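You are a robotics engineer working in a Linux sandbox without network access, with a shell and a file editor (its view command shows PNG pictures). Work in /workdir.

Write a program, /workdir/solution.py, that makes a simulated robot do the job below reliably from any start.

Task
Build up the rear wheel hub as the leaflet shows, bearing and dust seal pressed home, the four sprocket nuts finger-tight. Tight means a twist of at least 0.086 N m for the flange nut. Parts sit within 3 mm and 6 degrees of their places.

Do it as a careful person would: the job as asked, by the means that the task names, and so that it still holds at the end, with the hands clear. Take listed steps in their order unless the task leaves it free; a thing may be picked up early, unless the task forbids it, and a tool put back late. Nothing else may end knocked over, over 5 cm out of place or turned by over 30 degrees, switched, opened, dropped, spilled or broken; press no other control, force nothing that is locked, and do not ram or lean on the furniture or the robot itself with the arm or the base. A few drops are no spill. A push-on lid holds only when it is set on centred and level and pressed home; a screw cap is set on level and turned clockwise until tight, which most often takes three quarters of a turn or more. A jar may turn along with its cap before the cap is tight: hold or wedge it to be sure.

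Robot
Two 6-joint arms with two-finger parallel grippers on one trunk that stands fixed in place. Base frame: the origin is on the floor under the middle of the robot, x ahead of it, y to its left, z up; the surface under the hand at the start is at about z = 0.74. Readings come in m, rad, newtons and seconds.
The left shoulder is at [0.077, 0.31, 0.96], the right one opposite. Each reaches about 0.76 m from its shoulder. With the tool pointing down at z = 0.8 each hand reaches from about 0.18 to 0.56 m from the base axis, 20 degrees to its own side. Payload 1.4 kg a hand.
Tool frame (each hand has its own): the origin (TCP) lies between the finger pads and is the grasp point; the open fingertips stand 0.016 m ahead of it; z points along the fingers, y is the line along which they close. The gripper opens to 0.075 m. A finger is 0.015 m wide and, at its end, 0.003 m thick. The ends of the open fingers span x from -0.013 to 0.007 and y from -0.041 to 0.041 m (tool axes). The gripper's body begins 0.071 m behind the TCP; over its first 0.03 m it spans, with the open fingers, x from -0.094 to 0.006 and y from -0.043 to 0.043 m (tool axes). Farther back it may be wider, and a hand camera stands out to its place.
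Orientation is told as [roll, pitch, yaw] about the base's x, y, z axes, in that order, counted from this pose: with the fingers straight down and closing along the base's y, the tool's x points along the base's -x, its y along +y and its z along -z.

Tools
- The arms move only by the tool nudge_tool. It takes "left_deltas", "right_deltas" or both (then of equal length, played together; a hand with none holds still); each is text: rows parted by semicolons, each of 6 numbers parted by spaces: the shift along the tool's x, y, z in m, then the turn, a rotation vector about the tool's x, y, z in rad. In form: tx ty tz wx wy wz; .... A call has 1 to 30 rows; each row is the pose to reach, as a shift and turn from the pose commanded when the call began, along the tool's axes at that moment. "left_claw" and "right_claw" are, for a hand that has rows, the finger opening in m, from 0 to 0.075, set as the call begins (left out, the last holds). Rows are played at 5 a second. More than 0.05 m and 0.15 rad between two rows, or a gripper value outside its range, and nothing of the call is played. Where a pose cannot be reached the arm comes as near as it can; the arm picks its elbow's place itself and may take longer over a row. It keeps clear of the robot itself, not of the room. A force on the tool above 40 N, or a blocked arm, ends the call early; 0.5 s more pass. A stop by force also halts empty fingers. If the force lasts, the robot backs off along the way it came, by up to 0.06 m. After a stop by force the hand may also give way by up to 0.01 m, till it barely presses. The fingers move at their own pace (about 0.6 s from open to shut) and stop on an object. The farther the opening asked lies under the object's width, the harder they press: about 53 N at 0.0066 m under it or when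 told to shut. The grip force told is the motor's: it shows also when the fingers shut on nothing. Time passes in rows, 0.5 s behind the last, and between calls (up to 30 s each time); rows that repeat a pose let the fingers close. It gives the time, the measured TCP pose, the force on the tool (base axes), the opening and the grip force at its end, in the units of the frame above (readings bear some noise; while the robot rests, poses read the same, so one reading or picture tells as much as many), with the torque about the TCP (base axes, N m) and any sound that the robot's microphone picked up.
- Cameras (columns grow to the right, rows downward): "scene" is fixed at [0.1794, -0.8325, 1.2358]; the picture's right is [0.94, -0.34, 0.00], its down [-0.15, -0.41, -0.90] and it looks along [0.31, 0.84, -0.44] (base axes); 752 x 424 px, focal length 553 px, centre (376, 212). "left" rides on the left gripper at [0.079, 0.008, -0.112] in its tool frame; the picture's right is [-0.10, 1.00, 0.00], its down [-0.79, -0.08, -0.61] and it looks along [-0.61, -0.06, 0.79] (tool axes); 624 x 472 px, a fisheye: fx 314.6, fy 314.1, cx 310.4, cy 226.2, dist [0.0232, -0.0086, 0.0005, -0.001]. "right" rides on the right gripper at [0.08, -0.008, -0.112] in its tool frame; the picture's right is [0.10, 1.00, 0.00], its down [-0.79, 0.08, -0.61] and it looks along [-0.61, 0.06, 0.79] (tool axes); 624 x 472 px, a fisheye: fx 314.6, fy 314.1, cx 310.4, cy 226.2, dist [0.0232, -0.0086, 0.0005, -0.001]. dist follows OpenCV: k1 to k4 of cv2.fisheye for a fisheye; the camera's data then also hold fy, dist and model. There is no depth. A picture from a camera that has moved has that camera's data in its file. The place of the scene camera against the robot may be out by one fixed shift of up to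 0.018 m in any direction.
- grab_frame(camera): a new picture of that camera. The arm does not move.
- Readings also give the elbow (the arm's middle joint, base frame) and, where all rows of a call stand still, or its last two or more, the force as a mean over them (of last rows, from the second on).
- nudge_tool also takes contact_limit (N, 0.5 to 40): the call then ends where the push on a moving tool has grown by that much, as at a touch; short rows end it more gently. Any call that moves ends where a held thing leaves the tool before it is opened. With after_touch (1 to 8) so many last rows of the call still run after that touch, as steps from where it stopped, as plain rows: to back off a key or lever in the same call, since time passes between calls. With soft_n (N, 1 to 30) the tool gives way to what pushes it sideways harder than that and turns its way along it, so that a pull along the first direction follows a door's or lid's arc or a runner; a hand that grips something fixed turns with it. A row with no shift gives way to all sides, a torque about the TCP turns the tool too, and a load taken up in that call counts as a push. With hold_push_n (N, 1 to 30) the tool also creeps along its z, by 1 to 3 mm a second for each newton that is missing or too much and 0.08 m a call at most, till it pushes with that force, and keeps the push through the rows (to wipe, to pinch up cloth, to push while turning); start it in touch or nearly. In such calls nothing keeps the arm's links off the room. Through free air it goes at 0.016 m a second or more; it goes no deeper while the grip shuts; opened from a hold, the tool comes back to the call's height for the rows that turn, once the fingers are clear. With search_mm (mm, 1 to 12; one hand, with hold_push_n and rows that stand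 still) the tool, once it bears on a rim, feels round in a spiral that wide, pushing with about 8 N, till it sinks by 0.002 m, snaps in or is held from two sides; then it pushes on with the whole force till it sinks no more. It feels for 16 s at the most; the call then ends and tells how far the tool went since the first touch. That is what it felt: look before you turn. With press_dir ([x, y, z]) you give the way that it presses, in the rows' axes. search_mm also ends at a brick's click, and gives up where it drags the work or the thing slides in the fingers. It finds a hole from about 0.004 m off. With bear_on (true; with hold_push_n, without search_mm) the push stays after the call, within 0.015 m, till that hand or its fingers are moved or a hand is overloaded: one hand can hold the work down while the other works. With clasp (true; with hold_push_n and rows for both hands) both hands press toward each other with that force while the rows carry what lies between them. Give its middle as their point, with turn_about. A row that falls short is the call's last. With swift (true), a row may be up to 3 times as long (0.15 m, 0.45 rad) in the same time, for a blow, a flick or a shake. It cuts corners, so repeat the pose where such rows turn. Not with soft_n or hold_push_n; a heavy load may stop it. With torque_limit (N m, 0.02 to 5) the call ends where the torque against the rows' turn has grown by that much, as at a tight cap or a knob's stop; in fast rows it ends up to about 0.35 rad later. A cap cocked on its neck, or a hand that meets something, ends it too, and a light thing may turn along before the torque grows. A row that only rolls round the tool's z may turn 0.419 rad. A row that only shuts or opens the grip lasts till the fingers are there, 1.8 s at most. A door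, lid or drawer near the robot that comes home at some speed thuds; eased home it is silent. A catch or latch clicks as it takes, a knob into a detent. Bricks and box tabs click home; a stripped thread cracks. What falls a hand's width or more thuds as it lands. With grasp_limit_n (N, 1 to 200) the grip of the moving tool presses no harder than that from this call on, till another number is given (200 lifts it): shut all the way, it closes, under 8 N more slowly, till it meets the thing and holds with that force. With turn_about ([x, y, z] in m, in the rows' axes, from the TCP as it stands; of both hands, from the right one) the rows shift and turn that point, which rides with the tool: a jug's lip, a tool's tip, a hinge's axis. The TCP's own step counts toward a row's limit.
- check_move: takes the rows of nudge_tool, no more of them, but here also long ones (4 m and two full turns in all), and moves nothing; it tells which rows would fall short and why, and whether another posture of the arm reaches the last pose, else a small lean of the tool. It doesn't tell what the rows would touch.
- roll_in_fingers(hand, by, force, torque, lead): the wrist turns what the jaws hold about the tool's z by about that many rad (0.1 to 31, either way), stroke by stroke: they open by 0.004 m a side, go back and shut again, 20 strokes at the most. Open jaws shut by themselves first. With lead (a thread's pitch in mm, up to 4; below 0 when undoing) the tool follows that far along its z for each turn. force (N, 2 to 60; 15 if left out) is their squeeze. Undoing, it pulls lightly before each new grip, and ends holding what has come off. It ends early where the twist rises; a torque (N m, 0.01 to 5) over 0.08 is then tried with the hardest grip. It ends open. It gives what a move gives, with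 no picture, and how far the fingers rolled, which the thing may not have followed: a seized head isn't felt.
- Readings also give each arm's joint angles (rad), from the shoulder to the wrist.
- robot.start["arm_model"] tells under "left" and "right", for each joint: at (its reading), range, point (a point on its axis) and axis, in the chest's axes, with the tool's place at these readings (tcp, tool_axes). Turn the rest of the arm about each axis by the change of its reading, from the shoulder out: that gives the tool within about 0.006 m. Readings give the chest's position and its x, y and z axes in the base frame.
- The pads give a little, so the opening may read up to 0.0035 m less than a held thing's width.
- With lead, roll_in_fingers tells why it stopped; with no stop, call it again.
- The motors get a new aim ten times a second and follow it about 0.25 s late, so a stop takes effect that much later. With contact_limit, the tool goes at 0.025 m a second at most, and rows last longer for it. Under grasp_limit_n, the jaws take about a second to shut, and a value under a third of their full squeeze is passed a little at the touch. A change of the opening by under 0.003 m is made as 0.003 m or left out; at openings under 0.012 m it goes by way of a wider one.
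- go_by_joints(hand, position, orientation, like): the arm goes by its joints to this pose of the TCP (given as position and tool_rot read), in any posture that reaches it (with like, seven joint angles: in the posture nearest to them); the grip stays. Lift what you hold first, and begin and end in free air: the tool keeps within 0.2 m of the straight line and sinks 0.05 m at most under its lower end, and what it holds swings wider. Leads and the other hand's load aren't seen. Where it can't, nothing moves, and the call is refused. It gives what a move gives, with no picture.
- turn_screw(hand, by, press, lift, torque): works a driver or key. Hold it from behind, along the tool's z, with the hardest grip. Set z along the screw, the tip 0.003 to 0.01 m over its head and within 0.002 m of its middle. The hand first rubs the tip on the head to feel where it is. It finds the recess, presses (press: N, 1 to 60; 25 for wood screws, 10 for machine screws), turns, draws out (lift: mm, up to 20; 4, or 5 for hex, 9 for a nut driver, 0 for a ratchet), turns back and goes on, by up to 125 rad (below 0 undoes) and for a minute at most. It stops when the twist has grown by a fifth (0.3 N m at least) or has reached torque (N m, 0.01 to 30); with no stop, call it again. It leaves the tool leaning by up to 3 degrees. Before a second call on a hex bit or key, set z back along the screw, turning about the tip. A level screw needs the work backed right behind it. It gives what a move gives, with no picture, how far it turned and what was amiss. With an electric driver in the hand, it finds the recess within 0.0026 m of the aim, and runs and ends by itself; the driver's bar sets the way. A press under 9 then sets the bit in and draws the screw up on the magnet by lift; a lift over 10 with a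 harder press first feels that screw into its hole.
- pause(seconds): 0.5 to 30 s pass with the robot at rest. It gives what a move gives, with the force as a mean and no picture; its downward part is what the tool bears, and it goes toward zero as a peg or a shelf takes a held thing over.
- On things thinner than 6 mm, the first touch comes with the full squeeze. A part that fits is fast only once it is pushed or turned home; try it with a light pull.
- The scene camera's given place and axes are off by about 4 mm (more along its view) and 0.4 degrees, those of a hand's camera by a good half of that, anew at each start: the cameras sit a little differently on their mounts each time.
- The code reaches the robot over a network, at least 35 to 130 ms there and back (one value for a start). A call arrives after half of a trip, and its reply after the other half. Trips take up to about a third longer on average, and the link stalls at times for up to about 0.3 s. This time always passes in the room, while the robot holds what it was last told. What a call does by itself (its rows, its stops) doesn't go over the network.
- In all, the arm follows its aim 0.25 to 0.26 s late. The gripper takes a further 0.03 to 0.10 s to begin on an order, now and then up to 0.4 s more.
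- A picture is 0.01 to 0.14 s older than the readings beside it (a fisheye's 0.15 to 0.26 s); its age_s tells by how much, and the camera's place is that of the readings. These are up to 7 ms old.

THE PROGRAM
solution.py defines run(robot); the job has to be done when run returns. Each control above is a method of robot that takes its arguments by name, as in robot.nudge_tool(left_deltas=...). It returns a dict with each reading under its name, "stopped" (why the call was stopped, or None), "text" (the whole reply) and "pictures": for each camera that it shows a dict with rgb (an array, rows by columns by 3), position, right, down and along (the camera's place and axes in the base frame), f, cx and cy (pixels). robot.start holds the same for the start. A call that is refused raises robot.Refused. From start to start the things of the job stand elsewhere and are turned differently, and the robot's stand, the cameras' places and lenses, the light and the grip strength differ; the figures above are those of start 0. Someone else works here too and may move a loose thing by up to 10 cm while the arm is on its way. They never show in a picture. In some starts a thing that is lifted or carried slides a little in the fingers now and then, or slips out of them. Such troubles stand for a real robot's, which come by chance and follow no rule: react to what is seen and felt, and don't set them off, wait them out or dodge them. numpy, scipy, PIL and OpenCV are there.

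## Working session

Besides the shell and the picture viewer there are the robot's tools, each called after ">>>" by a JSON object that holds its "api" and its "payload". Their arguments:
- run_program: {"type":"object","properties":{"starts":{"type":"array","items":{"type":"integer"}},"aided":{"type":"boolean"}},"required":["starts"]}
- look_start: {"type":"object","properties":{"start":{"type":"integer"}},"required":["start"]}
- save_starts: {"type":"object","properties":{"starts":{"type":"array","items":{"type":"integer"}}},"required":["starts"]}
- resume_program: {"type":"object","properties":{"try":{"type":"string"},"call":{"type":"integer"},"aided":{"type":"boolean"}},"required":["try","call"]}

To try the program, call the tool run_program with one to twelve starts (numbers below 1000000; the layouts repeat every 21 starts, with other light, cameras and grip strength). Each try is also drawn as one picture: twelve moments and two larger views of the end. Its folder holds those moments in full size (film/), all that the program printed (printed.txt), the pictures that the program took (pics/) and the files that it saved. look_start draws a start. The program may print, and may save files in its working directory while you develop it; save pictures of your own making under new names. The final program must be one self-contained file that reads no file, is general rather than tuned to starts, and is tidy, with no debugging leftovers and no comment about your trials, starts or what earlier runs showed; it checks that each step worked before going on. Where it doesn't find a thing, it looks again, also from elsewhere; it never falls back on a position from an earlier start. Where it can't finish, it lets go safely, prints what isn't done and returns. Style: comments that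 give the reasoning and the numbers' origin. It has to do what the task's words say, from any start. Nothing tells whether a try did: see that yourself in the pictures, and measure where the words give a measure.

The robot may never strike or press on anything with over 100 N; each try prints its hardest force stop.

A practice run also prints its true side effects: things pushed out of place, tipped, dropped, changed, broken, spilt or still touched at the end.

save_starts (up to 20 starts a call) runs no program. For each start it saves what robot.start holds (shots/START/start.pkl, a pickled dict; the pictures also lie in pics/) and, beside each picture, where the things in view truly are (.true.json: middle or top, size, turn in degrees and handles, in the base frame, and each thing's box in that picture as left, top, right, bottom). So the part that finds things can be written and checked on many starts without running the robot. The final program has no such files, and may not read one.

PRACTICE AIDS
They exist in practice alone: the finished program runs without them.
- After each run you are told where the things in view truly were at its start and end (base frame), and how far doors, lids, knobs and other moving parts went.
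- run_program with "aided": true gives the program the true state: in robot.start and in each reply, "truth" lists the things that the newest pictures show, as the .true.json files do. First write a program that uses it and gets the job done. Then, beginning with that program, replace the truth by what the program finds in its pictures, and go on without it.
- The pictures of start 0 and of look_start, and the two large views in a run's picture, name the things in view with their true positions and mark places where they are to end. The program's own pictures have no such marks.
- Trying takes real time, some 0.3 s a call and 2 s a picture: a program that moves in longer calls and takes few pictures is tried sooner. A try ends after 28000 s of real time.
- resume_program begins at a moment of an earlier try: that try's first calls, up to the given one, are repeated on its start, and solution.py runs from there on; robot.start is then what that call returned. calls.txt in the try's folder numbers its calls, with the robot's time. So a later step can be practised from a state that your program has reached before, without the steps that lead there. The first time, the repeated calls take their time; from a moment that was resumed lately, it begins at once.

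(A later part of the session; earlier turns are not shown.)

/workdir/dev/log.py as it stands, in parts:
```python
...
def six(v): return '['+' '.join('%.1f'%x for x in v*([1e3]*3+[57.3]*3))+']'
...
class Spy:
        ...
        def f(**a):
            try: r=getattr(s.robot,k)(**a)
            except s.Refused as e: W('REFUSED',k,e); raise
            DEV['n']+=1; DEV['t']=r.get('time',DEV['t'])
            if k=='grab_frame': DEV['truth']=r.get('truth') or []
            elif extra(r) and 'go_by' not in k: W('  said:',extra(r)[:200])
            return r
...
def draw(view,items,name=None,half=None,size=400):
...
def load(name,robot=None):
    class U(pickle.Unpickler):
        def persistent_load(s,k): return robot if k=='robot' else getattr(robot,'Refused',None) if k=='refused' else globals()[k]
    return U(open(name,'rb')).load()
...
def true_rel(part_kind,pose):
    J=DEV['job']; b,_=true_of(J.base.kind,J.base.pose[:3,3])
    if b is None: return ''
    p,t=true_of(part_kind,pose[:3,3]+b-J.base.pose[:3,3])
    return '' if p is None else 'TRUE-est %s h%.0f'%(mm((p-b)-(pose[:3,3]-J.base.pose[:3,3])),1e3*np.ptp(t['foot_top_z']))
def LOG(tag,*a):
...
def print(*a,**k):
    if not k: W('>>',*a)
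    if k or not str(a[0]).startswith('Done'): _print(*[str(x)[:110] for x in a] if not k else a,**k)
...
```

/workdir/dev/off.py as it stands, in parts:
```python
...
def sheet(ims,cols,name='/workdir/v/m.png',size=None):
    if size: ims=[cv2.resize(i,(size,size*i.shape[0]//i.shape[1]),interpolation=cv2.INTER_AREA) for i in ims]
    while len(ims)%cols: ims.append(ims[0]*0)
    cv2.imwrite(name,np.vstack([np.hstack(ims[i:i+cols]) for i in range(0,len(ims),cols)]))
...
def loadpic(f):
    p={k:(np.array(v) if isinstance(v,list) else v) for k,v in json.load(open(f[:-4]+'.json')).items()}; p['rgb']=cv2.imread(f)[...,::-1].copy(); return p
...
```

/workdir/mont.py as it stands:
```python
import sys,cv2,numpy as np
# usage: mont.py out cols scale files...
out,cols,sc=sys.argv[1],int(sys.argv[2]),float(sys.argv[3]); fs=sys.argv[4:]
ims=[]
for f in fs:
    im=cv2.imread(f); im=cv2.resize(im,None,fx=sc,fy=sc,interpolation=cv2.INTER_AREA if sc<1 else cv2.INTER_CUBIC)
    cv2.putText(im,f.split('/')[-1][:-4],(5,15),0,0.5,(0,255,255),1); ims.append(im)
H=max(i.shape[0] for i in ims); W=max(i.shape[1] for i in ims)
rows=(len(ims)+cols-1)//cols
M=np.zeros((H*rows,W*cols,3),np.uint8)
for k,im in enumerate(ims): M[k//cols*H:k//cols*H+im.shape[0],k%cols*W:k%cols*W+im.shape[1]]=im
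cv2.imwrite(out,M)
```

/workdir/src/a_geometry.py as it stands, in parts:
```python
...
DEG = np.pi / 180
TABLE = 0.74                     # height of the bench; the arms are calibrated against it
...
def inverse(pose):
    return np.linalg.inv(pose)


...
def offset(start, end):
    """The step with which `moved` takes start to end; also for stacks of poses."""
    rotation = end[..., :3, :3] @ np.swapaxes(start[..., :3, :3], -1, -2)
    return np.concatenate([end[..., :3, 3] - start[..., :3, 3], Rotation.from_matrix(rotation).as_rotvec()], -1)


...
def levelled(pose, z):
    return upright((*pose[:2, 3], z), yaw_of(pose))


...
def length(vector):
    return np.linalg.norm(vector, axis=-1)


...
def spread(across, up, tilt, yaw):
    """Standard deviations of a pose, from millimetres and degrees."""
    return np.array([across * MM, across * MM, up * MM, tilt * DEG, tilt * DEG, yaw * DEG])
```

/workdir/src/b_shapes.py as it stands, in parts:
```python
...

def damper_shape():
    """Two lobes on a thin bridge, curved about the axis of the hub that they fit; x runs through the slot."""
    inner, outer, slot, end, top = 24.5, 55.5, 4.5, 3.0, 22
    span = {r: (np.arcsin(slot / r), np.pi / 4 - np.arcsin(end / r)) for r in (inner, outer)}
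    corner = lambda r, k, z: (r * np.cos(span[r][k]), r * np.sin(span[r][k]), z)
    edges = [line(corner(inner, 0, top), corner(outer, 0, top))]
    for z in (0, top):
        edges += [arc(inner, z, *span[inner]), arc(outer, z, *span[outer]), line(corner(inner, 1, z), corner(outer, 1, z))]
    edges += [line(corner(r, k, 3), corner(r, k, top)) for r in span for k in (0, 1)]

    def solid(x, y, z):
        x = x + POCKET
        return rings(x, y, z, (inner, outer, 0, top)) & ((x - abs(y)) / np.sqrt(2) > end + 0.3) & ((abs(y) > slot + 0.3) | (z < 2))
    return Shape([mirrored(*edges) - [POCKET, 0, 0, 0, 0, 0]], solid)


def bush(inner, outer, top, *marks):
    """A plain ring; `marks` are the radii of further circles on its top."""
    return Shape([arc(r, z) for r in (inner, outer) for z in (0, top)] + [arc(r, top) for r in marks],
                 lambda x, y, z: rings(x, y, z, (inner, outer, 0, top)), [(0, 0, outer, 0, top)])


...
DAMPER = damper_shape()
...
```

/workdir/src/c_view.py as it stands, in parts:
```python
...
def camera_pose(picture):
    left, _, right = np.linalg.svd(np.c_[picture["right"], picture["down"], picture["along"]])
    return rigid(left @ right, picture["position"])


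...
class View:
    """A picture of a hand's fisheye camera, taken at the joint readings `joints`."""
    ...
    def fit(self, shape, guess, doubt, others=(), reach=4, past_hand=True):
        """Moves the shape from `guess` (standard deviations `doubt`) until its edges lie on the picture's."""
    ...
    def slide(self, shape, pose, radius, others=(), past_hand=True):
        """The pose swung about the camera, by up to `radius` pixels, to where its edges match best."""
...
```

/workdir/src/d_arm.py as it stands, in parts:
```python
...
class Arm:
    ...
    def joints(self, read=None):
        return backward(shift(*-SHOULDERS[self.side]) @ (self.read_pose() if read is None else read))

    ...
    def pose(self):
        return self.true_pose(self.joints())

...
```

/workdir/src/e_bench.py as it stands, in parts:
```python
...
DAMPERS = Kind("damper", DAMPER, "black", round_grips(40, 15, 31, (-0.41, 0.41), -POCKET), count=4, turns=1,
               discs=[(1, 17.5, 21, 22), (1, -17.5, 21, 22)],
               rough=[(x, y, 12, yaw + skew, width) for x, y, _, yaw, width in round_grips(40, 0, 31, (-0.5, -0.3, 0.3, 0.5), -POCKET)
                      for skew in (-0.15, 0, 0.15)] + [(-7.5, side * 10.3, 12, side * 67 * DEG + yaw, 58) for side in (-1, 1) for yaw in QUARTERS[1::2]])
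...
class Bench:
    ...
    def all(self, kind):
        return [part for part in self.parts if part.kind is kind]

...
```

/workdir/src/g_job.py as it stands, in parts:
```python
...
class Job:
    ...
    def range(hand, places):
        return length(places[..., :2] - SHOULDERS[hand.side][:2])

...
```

```bash
cd /workdir; sed -n '/CHECKPOINT 4/,$p' runs/030_start0/log.txt | grep -v miss | cut -c1-130 | sed 's/TRUE-est/T/' | head -60
```

```text
#163 t269 CHECKPOINT 4
#164 t270 fetch damper left lean 0.00 cost 0.04 [357.6 203.6] -> [397.3 5.4]
#168 t275 sight damper m 0.83 moved [1.4 -2.7 -0.1 0.0 0.0 0.3] z -0.1
#174 t282 grip w28.5 m 0.56 off [0.3 0.6 -1.4 -0.5 0.3 -0.9]
#178 t288   held m 0.63 slid [1.8 -1.1 -2.3 -0.0 -4.3 1.4]
#178 t288 gauge [-1.1 -3.2 69.4 -3.2 -3.1 1.6] m 0.63 0.77 w28.5 T [-2.0 2.8 4.5] h23
#180 t290 gauge [-2.8 1.6 62.3 1.0 0.7 -0.3] m 0.61 0.74 w28.5 T [0.4 2.4 1.8] h29
#182 t293 gauge [0.3 -0.5 65.1 -0.3 -0.1 0.4] m 0.67 0.74 w28.5 T [-1.1 2.7 2.9] h27
#185 t296 gauge [0.1 -0.9 54.8 -1.0 -0.2 0.9] m 0.71 0.70 w28.5 T [-1.4 3.1 2.3] h27
#188 t299 height damper 2.3 tilt 1.7 m 0.48 T [0.1 -0.9 2.7] h42
#193 t310 press 3 False [-2.4 1.3 -2.1 -0.6 0.6 0.0]
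#194 t311 press 6 False [-2.0 1.7 -2.7 -0.5 0.6 0.0]
#197 t314 height damper 1.9 tilt 1.6 m 0.74 T [-0.5 0.3 -1.7] h22
#203 t322 press 3 False [-0.1 0.4 -2.1 -0.1 0.1 -0.3]
#204 t323 press 6 False [-0.1 0.8 -2.8 0.2 0.2 -0.2]
#207 t325 height damper 5.2 tilt 4.3 m 0.72 T [-0.1 0.3 -5.3] h22
#213 t334 press 3 False [-1.6 1.4 -6.2 0.3 -0.1 -0.2]
#214 t335 press 6 False [-1.0 2.6 -7.2 0.5 -0.3 -0.1]
#216 t337 >> Setback: the damper doesn't sit right
#217 t338 fetch damper left lean 0.00 cost 0.05 [496.0 194.5] -> [397.9 7.3]
#229 t352 grip w28.6 m 0.79 off [0.2 -1.3 -0.2 -3.2 0.2 0.1]
#233 t359 gauge [-2.3 -0.7 74.7 -0.3 0.1 -0.4] m 0.73 0.77 w28.6 T [-1.4 1.6 -0.7] h27
#235 t361 gauge [0.7 -0.2 66.2 -0.2 0.8 -0.4] m 0.74 0.78 w28.6 T [-1.1 0.3 -28.2] h22
#237 t363 gauge [-0.6 -1.1 68.1 -0.3 -0.3 -1.0] m 0.61 0.78 w28.6 T [-0.8 2.0 -30.2] h22
#239 t365 gauge [0.9 -0.5 64.3 0.3 0.0 0.7] m 0.77 0.77 w28.6 T [-1.4 0.4 -26.4] h22
#241 t367 gauge [-0.1 0.8 66.1 0.1 0.4 -0.0] m 0.75 0.79 w28.6 T [0.1 0.3 -28.2] h22
#244 t371   held m 0.70 slid [-2.3 1.2 3.7 0.3 0.5 -1.0]
#244 t371 gauge [-0.8 1.8 62.1 -0.0 0.5 -1.1] m 0.70 0.77 w28.6 T [1.5 0.2 -3.3] h26
#247 t375 gauge [-1.3 1.5 62.1 0.2 1.1 -1.9] m 0.61 0.78 w28.6 T [1.6 0.7 -3.3] h26
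#250 t379 gauge [-2.1 0.7 62.2 -0.5 1.8 -1.9] m 0.61 0.77 w28.6 T [1.6 0.8 -3.4] h25
#252 t381 gauge [-2.0 -0.2 67.0 0.1 -0.1 0.2] m 0.59 0.76 w28.6 T [1.9 0.4 -4.1] h27
#254 t383   held m 0.51 slid [0.3 0.2 0.1 0.1 -0.9 -1.2]
#254 t383 gauge [-0.1 -1.1 67.5 -0.7 -0.9 -1.2] m 0.51 0.78 w28.6 T [0.9 0.6 -3.7] h26
#256 t386   held m 0.55 slid [-0.0 -0.1 0.0 0.2 -0.3 0.8]
#256 t386 gauge [1.0 -0.8 64.8 -0.1 -0.3 1.0] m 0.55 0.78 w28.6 T [-0.9 0.6 -26.9] h22
#258 t388 gauge [1.4 -0.4 64.8 -0.2 -0.6 0.1] m 0.57 0.78 w28.6 T [-0.8 -0.0 -26.9] h22
#260 t390   held m 0.64 slid [-4.6 1.2 4.6 0.2 4.6 -0.1]
#260 t390 gauge [-3.1 4.0 69.8 3.4 3.1 -0.1] m 0.64 0.78 w28.6 T [5.6 0.1 -31.9] h22
#262 t392 gauge [0.8 -0.7 67.6 -0.3 0.6 -0.3] m 0.55 0.77 w28.6 T [-0.3 0.6 -29.8] h22
#265 t396   held m 0.54 slid [0.2 -0.0 0.1 0.0 -0.6 -0.1]
#265 t396 gauge [0.3 -1.0 67.3 -0.9 0.3 -0.5] m 0.54 0.77 w28.6 T [-0.1 1.2 -29.6] h22
#268 t400   held m 0.49 slid [0.1 0.1 -0.0 0.3 -0.3 -0.1]
#268 t400 gauge [-0.4 -0.5 67.2 -1.1 -0.0 -0.6] m 0.49 0.77 w28.6 T [0.7 1.4 -29.5] h22
#271 t404   held m 0.60 slid [-4.4 1.1 3.8 1.0 3.5 -0.2]
#271 t404 gauge [-3.5 3.6 71.1 2.2 1.9 -0.8] m 0.60 0.78 w28.6 T [5.9 0.7 -33.3] h22
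#273 t406 gauge [-3.5 3.9 71.4 1.2 -0.2 -0.3] m 0.56 0.75 w28.6 T [6.1 0.4 -33.6] h22
#275 t408 gauge [-3.4 3.8 71.2 1.8 0.8 -0.2] m 0.56 0.75 w28.6 T [6.1 0.4 -33.4] h22
#277 t411   held m 0.49 slid [-0.3 0.2 0.0 0.6 0.3 -0.2]
#277 t411 gauge [-3.5 4.0 71.4 1.3 0.1 -0.1] m 0.49 0.75 w28.6 T [6.3 0.3 -33.6] h22
#279 t413   held m 0.58 slid [-4.0 0.9 4.0 -0.1 1.7 -0.4]
#279 t413 gauge [-5.2 7.1 75.2 2.0 2.4 -0.4] m 0.58 0.76 w28.6 T [9.8 -0.6 -37.5] h22
#281 t415   held m 0.53 slid [-0.5 0.1 -0.2 0.4 1.5 0.6]
#281 t415 gauge [-5.6 7.2 75.0 3.0 1.7 0.2] m 0.53 0.76 w28.6 T [10.1 -0.3 -37.3] h22
#283 t417   held m 0.52 slid [-0.2 0.0 0.0 0.9 0.0 0.5]
#283 t417 gauge [-5.5 7.6 75.0 1.7 0.4 0.3] m 0.52 0.73 w28.6 T [10.3 -0.6 -37.3] h22
#286 t422 gauge [-4.1 6.3 74.3 1.6 -0.5 0.6] m 0.56 0.74 w28.6 T [8.1 -0.8 -36.5] h22
#289 t426   held m 0.51 slid [0.1 0.3 -0.1 1.4 -0.4 0.2]
#289 t426 gauge [-4.2 6.5 74.2 2.4 -1.7 1.0] m 0.51 0.74 w28.6 T [8.2 -0.8 -36.4] h22
#292 t430   held m 0.51 slid [-2.2 0.6 2.3 -1.6 1.2 -0.3]
#292 t430 gauge [-5.8 8.6 76.5 2.2 0.2 0.7] m 0.51 0.75 w28.6 T [10.8 -1.3 -38.6] h22
```

```bash
cd /workdir; d=runs/030_start0/d; ls $d | sed -n '/^017/,/^022/p' | tr '\n' ' '; python mont.py v/m.png 4 0.85 $d/0174_grip.jpg $d/0178_gauge.jpg $d/0182_gauge.jpg $d/0185_gauge.jpg $d/0188_height.jpg $d/0207_height.jpg $d/0241_gauge.jpg $d/0277_gauge.jpg
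```

```text
0170_sight.jpg 0172_sight.jpg 0174_grip.jpg 0178_gauge.jpg 0180_gauge.jpg 0182_gauge.jpg 0185_gauge.jpg 0188_height.jpg 0197_height.jpg 0207_height.jpg 0221_sight.jpg 
```

View /workdir/v/m.png

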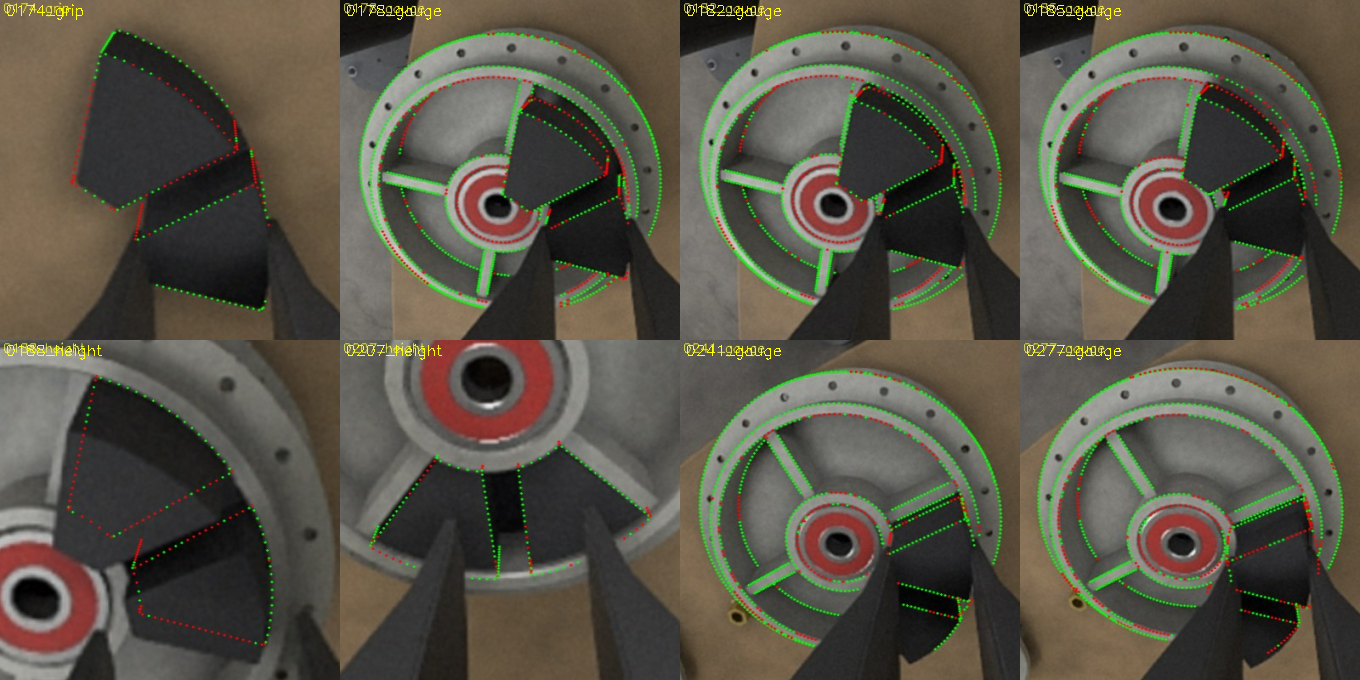

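```bash
cd /workdir/dev; cat > t7.py <<'E'
from off import *
np.set_printoptions(precision=1)
import re
def views(run,J):
    calls=[l.split() for l in open(f'/workdir/runs/{run}/calls.txt')]; g=[int(c[0]) for c in calls if c[-1]=='grab_frame']
    fs=sorted(f for f in glob.glob(f'/workdir/runs/{run}/pics/*t.png') if '/000_' not in f); assert len(g)==len(fs),(len(g),len(fs))
    return dict(zip(g,fs))
def getview(f,J,opening):
    h=[h for h in J.hands if h.side==f[:-4].split('_')[-1]][0]; p=loadpic(f); return View(p,h,h.joints(camera_pose(p)@inverse(h.given_mount)),opening)
if __name__=='__main__':
  ims=[]
  for run,ns,at in (('030_start0',(168,170,172,174),(357.6,203.6)),('030_start0',(221,223,227,229),(496,194.5)),('030_start19',(150,152,156,158),(392.8,275.5)),('030_start19',(193,195,197,199),(534.4,114.3))):
    J=load(f'/workdir/runs/{run}/ck04.pkl',NoRobot)['job']; F=views(run,J); part=min(J.bench.all(DAMPERS),key=lambda p:length(p.pose[:2,3]*1e3-at)); P=part.pose
    for n in ns:
        v=getview(F[n],J,.0285 if n==ns[-1] else .045); f=v.fit(DAMPER,v.slide(DAMPER,P,10),spread(5,5,.05,8),reach=5); f=v.fit(DAMPER,f.pose,spread(5,5,.05,8),reach=3); g=v.fit(DAMPER,f.pose,spread(5,5,5,8),reach=4); P=f.pose
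        print(run,n,'level m %.2f'%f.match,six(offset(levelled(part.pose,TABLE),f.pose)),'free m %.2f'%g.match,six(offset(levelled(part.pose,TABLE),g.pose)))
        if n in ns[2:]: ims.append(draw(v,[(DAMPER,f.pose)],size=380))
  sheet(ims,4)
E
python t7.py
```

```text
030_start0 168 level m 0.80 [1.3 -2.9 0.2 -0.8 -0.4 0.2] free m 0.84 [1.9 -2.6 -0.4 0.6 -1.3 0.4]
030_start0 170 level m 0.78 [1.5 -2.2 0.5 -0.6 -0.5 0.3] free m 0.83 [1.9 -2.0 0.0 0.4 -1.1 0.4]
030_start0 172 level m 0.78 [1.1 -2.1 0.9 -0.5 -0.5 0.3] free m 0.80 [1.3 -2.0 0.7 0.2 -0.9 0.4]
030_start0 174 level m 0.61 [2.2 -2.8 -0.7 -0.5 -0.5 -0.8] free m 0.61 [2.8 -2.8 -1.4 0.1 -1.5 -0.5]
030_start0 221 level m 0.75 [-1.8 -0.1 0.6 0.2 -0.0 0.1] free m 0.81 [-1.1 -0.2 0.1 0.1 -1.4 -0.0]
030_start0 223 level m 0.77 [-1.7 0.8 0.5 0.3 -0.1 0.4] free m 0.84 [-1.2 0.9 0.2 0.7 -1.2 0.3]
030_start0 227 level m 0.75 [-1.3 0.8 0.1 0.4 -0.2 0.6] free m 0.82 [-0.8 0.8 0.1 0.3 -1.5 0.2]
030_start0 229 level m 0.68 [-0.3 0.4 -0.5 0.2 -0.2 2.2] free m 0.83 [0.2 0.6 -0.8 1.0 -1.5 2.2]
030_start19 150 level m 0.85 [0.2 2.6 -0.7 0.6 -0.3 0.7] free m 0.87 [0.3 2.5 -0.6 0.2 -0.8 0.6]
030_start19 152 level m 0.81 [0.3 3.2 0.0 0.8 -0.4 0.7] free m 0.81 [0.3 3.1 0.0 0.5 -0.8 0.6]
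030_start19 156 level m 0.76 [0.2 3.0 -0.1 0.7 -0.2 0.8] free m 0.78 [0.3 2.8 -0.0 0.3 -0.8 0.7]
030_start19 158 level m 0.74 [0.8 3.5 -0.8 0.7 -0.3 0.6] free m 0.76 [0.9 3.6 -0.8 1.0 -0.7 0.8]
030_start19 193 level m 0.74 [-3.0 2.9 -1.5 0.7 0.8 0.1] free m 0.83 [-1.9 3.0 -2.4 0.4 -1.1 -0.3]
030_start19 195 level m 0.72 [-1.4 2.5 -0.1 0.6 0.1 0.1] free m 0.82 [-0.5 2.5 -0.6 0.3 -1.5 -0.4]
030_start19 197 level m 0.72 [-1.2 2.9 -0.1 0.8 0.1 0.3] free m 0.80 [-0.5 2.9 -0.3 0.5 -1.4 -0.2]
030_start19 199 level m 0.69 [0.3 2.8 -0.8 0.6 -0.2 0.5] free m 0.79 [0.7 2.1 -0.1 -0.8 -2.8 -1.6]
```

View /workdir/v/m.png

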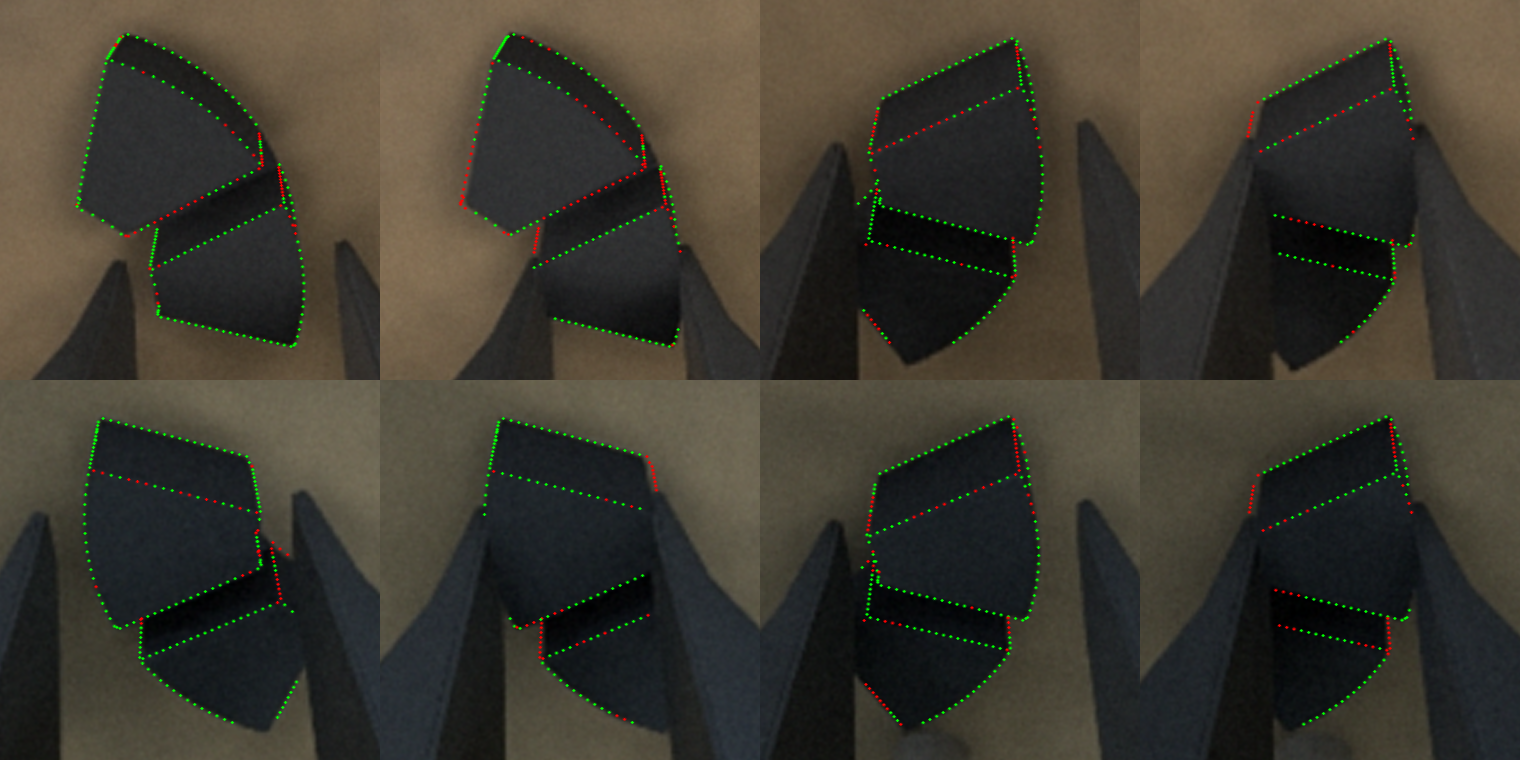

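```bash
cd /workdir/dev; cat > t8.py <<'E'
from t7 import *
from scipy.optimize import least_squares
src=open('/workdir/src/b_shapes.py').read(); body=src[src.index('def damper_shape'):src.index('def bush')].replace('def damper_shape():','def ds(*p):').replace('24.5, 55.5, 4.5, 3.0, 22','p'); exec(body)
S=[]
for run in ('030_start0','030_start19','030_start1'):
    J=load(f'/workdir/runs/{run}/ck04.pkl',NoRobot)['job']; F=views(run,J)
    for f in sorted(glob.glob(f'/workdir/runs/{run}/d/*_sight.jpg')):
        n=int(f.split('/')[-1][:4])
        if n<140 or n>420: continue
        v=getview(F[n],J,.045)
        for part in J.bench.all(DAMPERS):
            if length(part.pose[:2,3]-v.tool[:2,3])<.1:
                P=levelled(part.pose,TABLE); g=v.fit(DAMPER,v.slide(DAMPER,P,10),spread(5,5,.3,8),reach=5); g=v.fit(DAMPER,g.pose,spread(5,5,3,8),reach=3)
                if g.match>.72: S.append((v,g.pose))
print(len(S))
def ev(p):
    D=ds(*p); fs=[v.fit(D,P,spread(5,5,3,8),reach=3) for v,P in S]
    tl=np.array([v.tool[:3,:3].T@offset(levelled(f.pose,TABLE),f.pose)[3:] for (v,_),f in zip(S,fs)])/DEG; z=np.array([f.pose[2,3]-TABLE for f in fs])*1e3
    return 'm %.3f tilt %s sd %s z %.1f sd %.1f'%(np.mean([f.match for f in fs]),tl.mean(0)[:2],tl.std(0)[:2],z.mean(),z.std())
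p0=np.array([24.5,55.5,4.5,3,22]); print(p0,ev(p0))
for k in range(5):
    for d in (-.4,.4):
        p=p0.copy(); p[k]+=d; print(p,ev(p),flush=True)
E
python t8.py
```

```text
21
[24.5 55.5  4.5  3.  22. ] m 0.797 tilt [-0.  -0.7] sd [0.4 0.7] z 0.5 sd 1.9
[24.1 55.5  4.5  3.  22. ] m 0.766 tilt [-0.1 -0.8] sd [0.5 0.8] z 0.3 sd 1.9
[24.9 55.5  4.5  3.  22. ] m 0.797 tilt [ 0.1 -0.7] sd [0.4 0.7] z 0.7 sd 1.8
[24.5 55.1  4.5  3.  22. ] m 0.803 tilt [ 0.  -0.8] sd [0.4 0.7] z 1.3 sd 1.6
[24.5 55.9  4.5  3.  22. ] m 0.782 tilt [-0.  -0.7] sd [0.5 0.7] z -0.3 sd 2.2
[24.5 55.5  4.1  3.  22. ] m 0.734 tilt [ 0.1 -0.8] sd [0.4 0.9] z 0.5 sd 1.9
[24.5 55.5  4.9  3.  22. ] m 0.758 tilt [-0.1 -0.6] sd [0.3 0.7] z 0.4 sd 1.9
[24.5 55.5  4.5  2.6 22. ] m 0.796 tilt [ 0.  -0.7] sd [0.4 0.6] z -0.3 sd 2.2
[24.5 55.5  4.5  3.4 22. ] m 0.782 tilt [-0.1 -0.8] sd [0.5 0.8] z 1.3 sd 1.6
[24.5 55.5  4.5  3.  21.6] m 0.790 tilt [-0.  -0.6] sd [0.4 0.7] z 1.1 sd 1.8
[24.5 55.5  4.5  3.  22.4] m 0.792 tilt [-0.  -0.8] sd [0.4 0.8] z -0.1 sd 1.9
```

```bash
cd /workdir; sed -n '/CHECKPOINT 10/,$p' runs/030_start19/log.txt | grep -v 'miss\|^ ' | cut -c1-130 | sed 's/TRUE-est/T/' | head -96 | awk '!/stroke/ || NR%2' 
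```

```text
#429 t664 CHECKPOINT 10
#430 t665 ferry nut right lean 0.07 cost 0.71 [391.7 -365.4] -> [340.0 120.0]
#434 t673 sight nut m 0.77 moved [4.6 -0.4 0.0 0.0 0.0 -2.1] z 0.0
#434 t673 sight nut m 0.82 moved [5.3 -2.1 -0.0 0.0 0.0 -3.6] z -0.0
#440 t680 grip w12.0 m 0.78 off [-0.1 1.5 -0.3 0.2 -0.1 -1.2]
#444 t690   held m 0.67 slid [4.0 0.7 -2.4 2.1 -8.2 -0.7]
#447 t695   said: stops so far: 1, the hardest at 40 N | stopped in row 2 (right hand): the force on the tool passed its limit at 
#448 t697   said: stops so far: 1, the hardest at 40 N
#449 t697   said: stops so far: 2, the hardest at 40 N | stopped in row 1 (right hand): the force on the tool passed its limit at 
#449 t697 >> Setback: stopped in row 1 (right hand): the force on the tool passed its limit at 40 N (the readings are from after t
#450 t699   said: stops so far: 2, the hardest at 40 N
#451 t700 fetch nut left lean 0.00 cost 0.21 [338.1 112.7] -> [414.3 0.4]
#452 t706   said: stops so far: 2, the hardest at 40 N
#453 t710   said: stops so far: 2, the hardest at 40 N
#454 t712   said: stops so far: 2, the hardest at 40 N
#455 t712 sight nut m 0.80 moved [-8.1 -4.7 0.3 0.0 0.0 1.5] z 0.3
#456 t714   said: stops so far: 2, the hardest at 40 N
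#458 t716   said: stops so far: 2, the hardest at 40 N
#460 t719   said: stops so far: 2, the hardest at 40 N
#461 t719 grip w12.0 m 0.76 off [0.1 0.1 1.3 0.2 -0.2 -0.0]
#462 t720   said: stops so far: 2, the hardest at 40 N
#463 t723   said: stops so far: 2, the hardest at 40 N
#464 t725   said: stops so far: 2, the hardest at 40 N
#465 t725 gauge [-0.8 2.0 52.2 0.4 0.6 -0.5] m 0.82 0.69 w12.0 T [-0.7 0.2 1.3] h12
#466 t727   said: stops so far: 2, the hardest at 40 N
#467 t727 gauge [0.7 0.2 44.0 -0.1 0.2 0.4] m 0.77 0.68 w12.0 T [-1.0 0.1 1.4] h12
#468 t730   said: stops so far: 2, the hardest at 40 N
#469 t730 gauge [-0.7 -0.7 46.8 -0.5 0.2 -0.6] m 0.75 0.68 w12.0 T [-1.4 0.1 0.6] h13
#470 t732   said: stops so far: 2, the hardest at 40 N
#471 t732 gauge [0.9 1.7 41.5 0.3 0.1 0.1] m 0.78 0.66 w12.0 T [-1.4 0.3 0.9] h12
#472 t734   said: stops so far: 2, the hardest at 40 N
#473 t734 gauge [0.6 -1.7 47.0 -0.4 0.1 0.3] m 0.73 0.67 w12.0 T [-0.8 0.7 0.3] h13
#474 t736   said: stops so far: 2, the hardest at 40 N
#475 t736 gauge [0.6 0.2 43.2 0.1 -0.1 0.2] m 0.69 0.66 w12.0 T [-1.1 0.2 0.2] h13
#476 t738   said: stops so far: 2, the hardest at 40 N
#477 t739   said: stops so far: 2, the hardest at 40 N
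#478 t739 gauge [0.2 -0.6 37.8 -0.1 -1.7 0.3] m 0.70 0.58 w12.3 T [-0.3 -0.1 1.1] h12
#478 t739 REFUSED nudge_tool row 1 steps farther than a row can; nothing moved
#478 t739 >> Setback: row 1 steps farther than a row can; nothing moved
#479 t742   said: stops so far: 2, the hardest at 40 N
#480 t743   said: stops so far: 2, the hardest at 40 N
#480 t743 fetch nut right lean 0.00 cost 0.18 [392.9 -440.2] -> [348.1 -58.7]
#481 t744   said: stops so far: 2, the hardest at 40 N
#482 t748   said: stops so far: 2, the hardest at 40 N
#483 t751   said: stops so far: 2, the hardest at 40 N
#484 t753   said: stops so far: 2, the hardest at 40 N
#486 t755   said: stops so far: 2, the hardest at 40 N
#488 t757   said: stops so far: 2, the hardest at 40 N
#490 t760   said: stops so far: 2, the hardest at 40 N
#492 t762   said: stops so far: 2, the hardest at 40 N
#493 t762 grip w12.0 m 0.80 off [0.6 -0.3 1.2 -0.3 -0.8 -1.1]
#494 t764   said: stops so far: 2, the hardest at 40 N
#495 t769   said: stops so far: 2, the hardest at 40 N
#496 t771   said: stops so far: 2, the hardest at 40 N
#497 t771 gauge [1.6 0.2 63.2 0.1 0.8 0.2] m 0.79 0.72 w12.0 T [0.7 -1.8 0.9] h13
#498 t773   said: stops so far: 2, the hardest at 40 N
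#499 t773 gauge [-0.5 0.6 45.7 -0.1 0.4 0.4] m 0.82 0.75 w12.0 T [0.6 -1.8 1.4] h13
#500 t775   said: stops so far: 2, the hardest at 40 N
#501 t775 gauge [0.1 -0.8 45.2 -0.2 -0.0 0.4] m 0.83 0.75 w12.0 T [0.8 -1.2 2.0] h12
#502 t778   said: stops so far: 2, the hardest at 40 N
#503 t778 gauge [0.8 -0.9 46.0 -0.3 -0.2 0.3] m 0.85 0.75 w12.0 T [1.1 -1.9 2.0] h12
#504 t780   said: stops so far: 2, the hardest at 40 N
#505 t780 gauge [0.1 -1.4 46.3 0.1 -0.2 -0.1] m 0.83 0.75 w12.0 T [1.4 -1.6 1.8] h12
#506 t782   said: stops so far: 2, the hardest at 40 N
#507 t782 gauge [0.8 0.7 43.3 0.0 0.1 0.1] m 0.82 0.78 w12.0 T [1.5 -1.7 1.9] h12
#508 t784   said: stops so far: 2, the hardest at 40 N
#509 t786   said: stops so far: 2, the hardest at 40 N
#510 t786 gauge [0.5 -0.5 37.3 -0.2 0.1 0.8] m 0.85 0.77 w12.0 T [0.6 -1.6 0.9] h13
#510 t786 REFUSED nudge_tool row 1 steps farther than a row can; nothing moved
#510 t786 >> Setback: row 1 steps farther than a row can; nothing moved
#511 t788   said: stops so far: 2, the hardest at 40 N
#512 t789   said: stops so far: 2, the hardest at 40 N
#512 t789 fetch nut right lean 0.00 cost 0.16 [453.6 -453.3] -> [351.6 4.1]
#513 t789   said: stops so far: 2, the hardest at 40 N
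#514 t794   said: stops so far: 2, the hardest at 40 N
#515 t796   said: stops so far: 2, the hardest at 40 N
#516 t796 sight nut m 0.75 moved [3.6 -0.4 0.3 0.0 0.0 22.6] z 0.3
#517 t799   said: stops so far: 2, the hardest at 40 N
#519 t801   said: stops so far: 2, the hardest at 40 N
#521 t803   said: stops so far: 2, the hardest at 40 N
#522 t803 grip w12.0 m 0.72 off [-0.3 0.2 -0.1 -0.4 -0.2 -0.9]
#523 t805   said: stops so far: 2, the hardest at 40 N
#524 t811   said: stops so far: 2, the hardest at 40 N
#525 t813   said: stops so far: 2, the hardest at 40 N
#526 t813 gauge [0.4 -0.7 61.0 -0.5 0.7 -0.1] m 0.83 0.65 w12.0 T [-0.1 -1.1 1.4] h12
#527 t815   said: stops so far: 2, the hardest at 40 N
#528 t815 gauge [-0.9 0.1 44.0 0.3 0.2 0.6] m 0.80 0.65 w12.0 T [0.0 -1.3 1.3] h13
#529 t817   said: stops so far: 2, the hardest at 40 N
#530 t817 gauge [0.6 -0.3 45.6 -0.1 -0.2 0.1] m 0.76 0.66 w12.0 T [-0.3 -2.0 1.8] h12
#531 t820   said: stops so far: 2, the hardest at 40 N
#532 t820 gauge [-0.4 -0.1 46.2 0.1 0.3 -0.0] m 0.80 0.65 w12.0 T [0.1 -1.1 1.2] h13
#533 t822   said: stops so far: 2, the hardest at 40 N
#534 t823   said: stops so far: 2, the hardest at 40 N
#535 t823 gauge [1.2 0.2 36.7 0.4 -0.6 0.6] m 0.87 0.65 w12.0 T [0.8 -1.3 2.1] h12
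#535 t823 REFUSED nudge_tool row 1 steps farther than a row can; nothing moved
#535 t823 >> Setback: row 1 steps farther than a row can; nothing moved
```

```bash
cd /workdir; sed -n '/CHECKPOINT 3/,/Setback/p' runs/030_start1/log.txt | grep -v 'miss\|^ ' | cut -c1-130 | sed 's/TRUE-est/T/' | head -28; grep 'damper\|press' runs/030_start1/log.txt | grep -v sight | head -32 | cut -c1-130
```

```text
#103 t187 CHECKPOINT 3
#104 t188 fetch bearing left lean 0.00 cost 0.21 [331.5 -138.5] -> [379.2 -26.8]
#108 t195 sight nut m 0.65 moved [-1.8 -3.9 0.3 0.0 0.0 1.9] z 0.3
#114 t202 grip w35.2 m 0.68 off [0.4 0.1 1.4 -0.4 0.6 2.9]
#118 t209 gauge [-1.3 1.8 71.9 0.1 0.0 -0.0] m 0.72 0.76 w35.2 T [-0.6 0.7 0.1] h13
#120 t211 gauge [0.3 0.6 63.0 -0.3 -0.0 -0.2] m 0.65 0.74 w35.2 T [-0.4 -0.2 1.0] h12
#122 t213 gauge [1.0 -0.1 63.1 0.5 0.2 -0.1] m 0.66 0.75 w35.2 T [-0.9 -0.0 -0.1] h14
#124 t216 gauge [-1.3 -1.3 70.5 0.2 0.2 0.3] m 0.70 0.75 w35.2 T [-0.7 -0.1 0.5] h13
#126 t218 gauge [1.3 0.5 62.6 0.2 -1.1 -0.2] m 0.63 0.74 w35.2 T [-0.3 -0.2 0.4] h13
#128 t220 gauge [-2.4 -0.5 70.0 -0.6 1.2 0.1] m 0.68 0.75 w35.2 T [-0.9 0.2 1.0] h12
#130 t222 gauge [1.4 0.3 64.0 -0.1 0.2 0.0] m 0.66 0.74 w35.2 T [-0.6 -0.5 1.0] h12
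#133 t225 gauge [-0.3 -0.3 59.7 -0.2 0.0 0.0] m 0.61 0.73 w35.2 T [-0.4 0.2 0.3] h13
#136 t229 gauge [-0.2 -0.3 59.7 0.0 -0.3 0.1] m 0.61 0.73 w35.2 T [-0.3 0.1 0.3] h13
#139 t233 gauge [-0.1 -0.4 59.8 -0.1 -0.6 0.0] m 0.61 0.74 w35.2 T [-0.4 -0.0 0.2] h13
#141 t236 gauge [0.7 1.1 62.0 0.2 -0.4 0.1] m 0.65 0.73 w35.2 T [-0.8 -0.5 1.0] h12
#143 t238 gauge [-1.9 -1.6 69.3 -0.6 1.2 -0.0] m 0.66 0.74 w35.2 T [-1.2 -0.8 -0.3] h13
#145 t240 gauge [1.1 1.1 65.1 -0.1 0.3 -0.2] m 0.64 0.74 w35.2 T [-0.8 0.0 -0.1] h13
#147 t242 gauge [-0.2 0.5 66.0 -0.4 0.4 0.1] m 0.72 0.74 w35.2 T [-0.6 0.2 -0.0] h13
#150 t245 gauge [-0.8 0.1 59.9 -0.1 0.4 0.0] m 0.65 0.74 w35.2 T [-0.1 -0.3 0.1] h13
#153 t249 gauge [-0.8 0.1 59.9 0.0 0.1 0.0] m 0.63 0.75 w35.2 T [-0.1 -0.4 0.1] h13
#156 t253 gauge [-0.8 0.1 59.9 -0.1 0.1 0.0] m 0.63 0.75 w35.2 T [-0.1 -0.3 0.1] h13
#158 t256 gauge [-1.7 -0.2 66.8 -0.3 1.0 -0.1] m 0.69 0.75 w35.2 T [-0.7 0.6 0.2] h12
#160 t258 gauge [-0.6 0.5 66.3 -0.1 0.2 -0.1] m 0.70 0.75 w35.2 T [-0.7 -0.4 0.7] h12
#162 t260 gauge [-0.0 -0.9 67.2 -0.1 0.3 -0.0] m 0.71 0.76 w35.2 T [-0.9 -0.2 -0.2] h13
#164 t262 gauge [-0.0 -0.2 64.8 0.1 -0.1 0.2] m 0.72 0.73 w35.2 T [-0.2 -0.0 0.2] h13
#167 t265 gauge [0.5 0.1 60.2 0.7 -1.2 0.2] m 0.65 0.75 w35.2 T [0.3 -0.6 -0.2] h13
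#170 t269 gauge [0.6 0.2 60.2 0.8 -1.2 0.2] m 0.67 0.74 w35.2 T [0.3 -0.6 -0.2] h13
#173 t273 gauge [0.7 0.1 60.2 0.5 -1.6 0.1] m 0.63 0.74 w35.2 T [0.3 -0.7 -0.2] h13
#233 t346 press 4 False [0.1 -0.6 -1.1 -0.0 -0.2 0.0]
#234 t348 press 10 False [-0.5 -0.4 -2.5 0.1 -0.3 0.0]
#235 t349 press 16 True [-0.2 -0.5 -5.0 -0.0 -0.4 0.1]
#239 t353 fetch damper left lean 0.00 cost 0.05 [446.2 387.1] -> [358.2 -57.0]
#275 t399 height damper 1.5 tilt 2.9 m 0.46 TRUE-est [1.0 -0.5 -1.6] h31
#281 t409 press 3 False [-1.4 -0.2 -2.1 0.1 0.2 -0.2]
#282 t410 press 6 False [-2.4 -0.5 -3.5 0.0 0.6 -0.3]
#285 t413 height damper 4.5 tilt 4.0 m 0.72 TRUE-est [-0.3 0.5 -4.5] h22
#291 t421 press 3 False [-1.5 0.1 -4.5 0.1 0.6 -0.3]
#292 t422 press 6 False [-2.2 -0.4 -5.1 -0.0 0.8 -0.2]
#295 t425 height damper 4.5 tilt 3.5 m 0.76 TRUE-est [-0.4 0.2 -4.5] h22
#301 t433 press 3 False [-3.5 1.7 -4.1 0.3 0.9 -0.3]
#302 t435 press 6 False [-4.4 1.5 -5.5 0.3 1.1 -0.4]
#304 t437 >> Setback: the damper doesn't sit right
#305 t438 fetch damper left lean 0.00 cost 0.08 [365.4 309.6] -> [346.6 -5.8]
#394 t550 >> Setback: the damper doesn't go in
#405 t567 fetch damper left lean 0.00 cost 0.08 [399.3 278.8] -> [347.7 -6.0]
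#433 t599 height damper 0.7 tilt 1.5 m 0.78 TRUE-est [0.7 -0.8 -0.8] h22
#433 t599 >> Done: damper 1
#434 t600 fetch damper left lean 0.00 cost 0.11 [562.0 223.9] -> [399.7 5.0]
#466 t640 height damper 0.3 tilt 2.6 m 0.83 TRUE-est [-0.7 0.3 -0.2] h22
#466 t640 >> Done: damper 2
#467 t641 ferry damper left lean 0.70 cost 1.07 [671.6 288.5] -> [500.0 300.0]
#486 t670 fetch damper left lean 0.00 cost 0.10 [503.7 300.7] -> [410.7 -45.5]
#520 t712 height damper 4.3 tilt 3.4 m 0.54 TRUE-est [0.2 -0.5 0.0] h39
#526 t724 press 3 False [0.3 -0.8 -3.6 -0.2 -0.0 -0.1]
#527 t725 press 6 False [0.4 -0.6 -4.4 -0.2 0.0 -0.2]
#530 t727 height damper 2.0 tilt 1.3 m 0.66 TRUE-est [0.7 -0.6 -2.0] h22
#536 t736 press 3 False [-0.4 -1.8 -1.2 -0.2 -0.2 -0.0]
#537 t737 press 6 False [-0.8 -1.9 -2.4 -0.1 -0.3 -0.1]
#540 t739 height damper 1.6 tilt 1.5 m 0.62 TRUE-est [0.9 -0.3 -1.5] h22
#546 t748 press 3 False [-0.6 -1.2 -1.0 -0.1 0.0 -0.0]
```

```bash
cd /workdir/dev; cat > t9.py <<'E'
from t7 import *
run=sys.argv[1]; F=views(run,None); ims=[]
for n in sys.argv[3:]:
    im=cv2.imread(F[int(n)]); r=int(sys.argv[2]); c=(300,222); im=cv2.resize(im[max(c[1]-r,0):c[1]+r,max(c[0]-r,0):c[0]+r],(380,380),interpolation=cv2.INTER_CUBIC); cv2.putText(im,n,(3,14),0,.5,(0,255,255),1); ims.append(im)
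sheet(ims,4)
E
python t9.py 030_start19 50 440 444 461 465; cp ../v/m.png ../v/a.png; python t9.py 030_start19 110 229 235 242 244;  cp ../v/m.png ../v/b.png; python -c "
import cv2,numpy as np
cv2.imwrite('../v/m.png',np.vstack([cv2.imread('../v/a.png'),cv2.imread('../v/b.png')]))"
```

```text
(no output)
```

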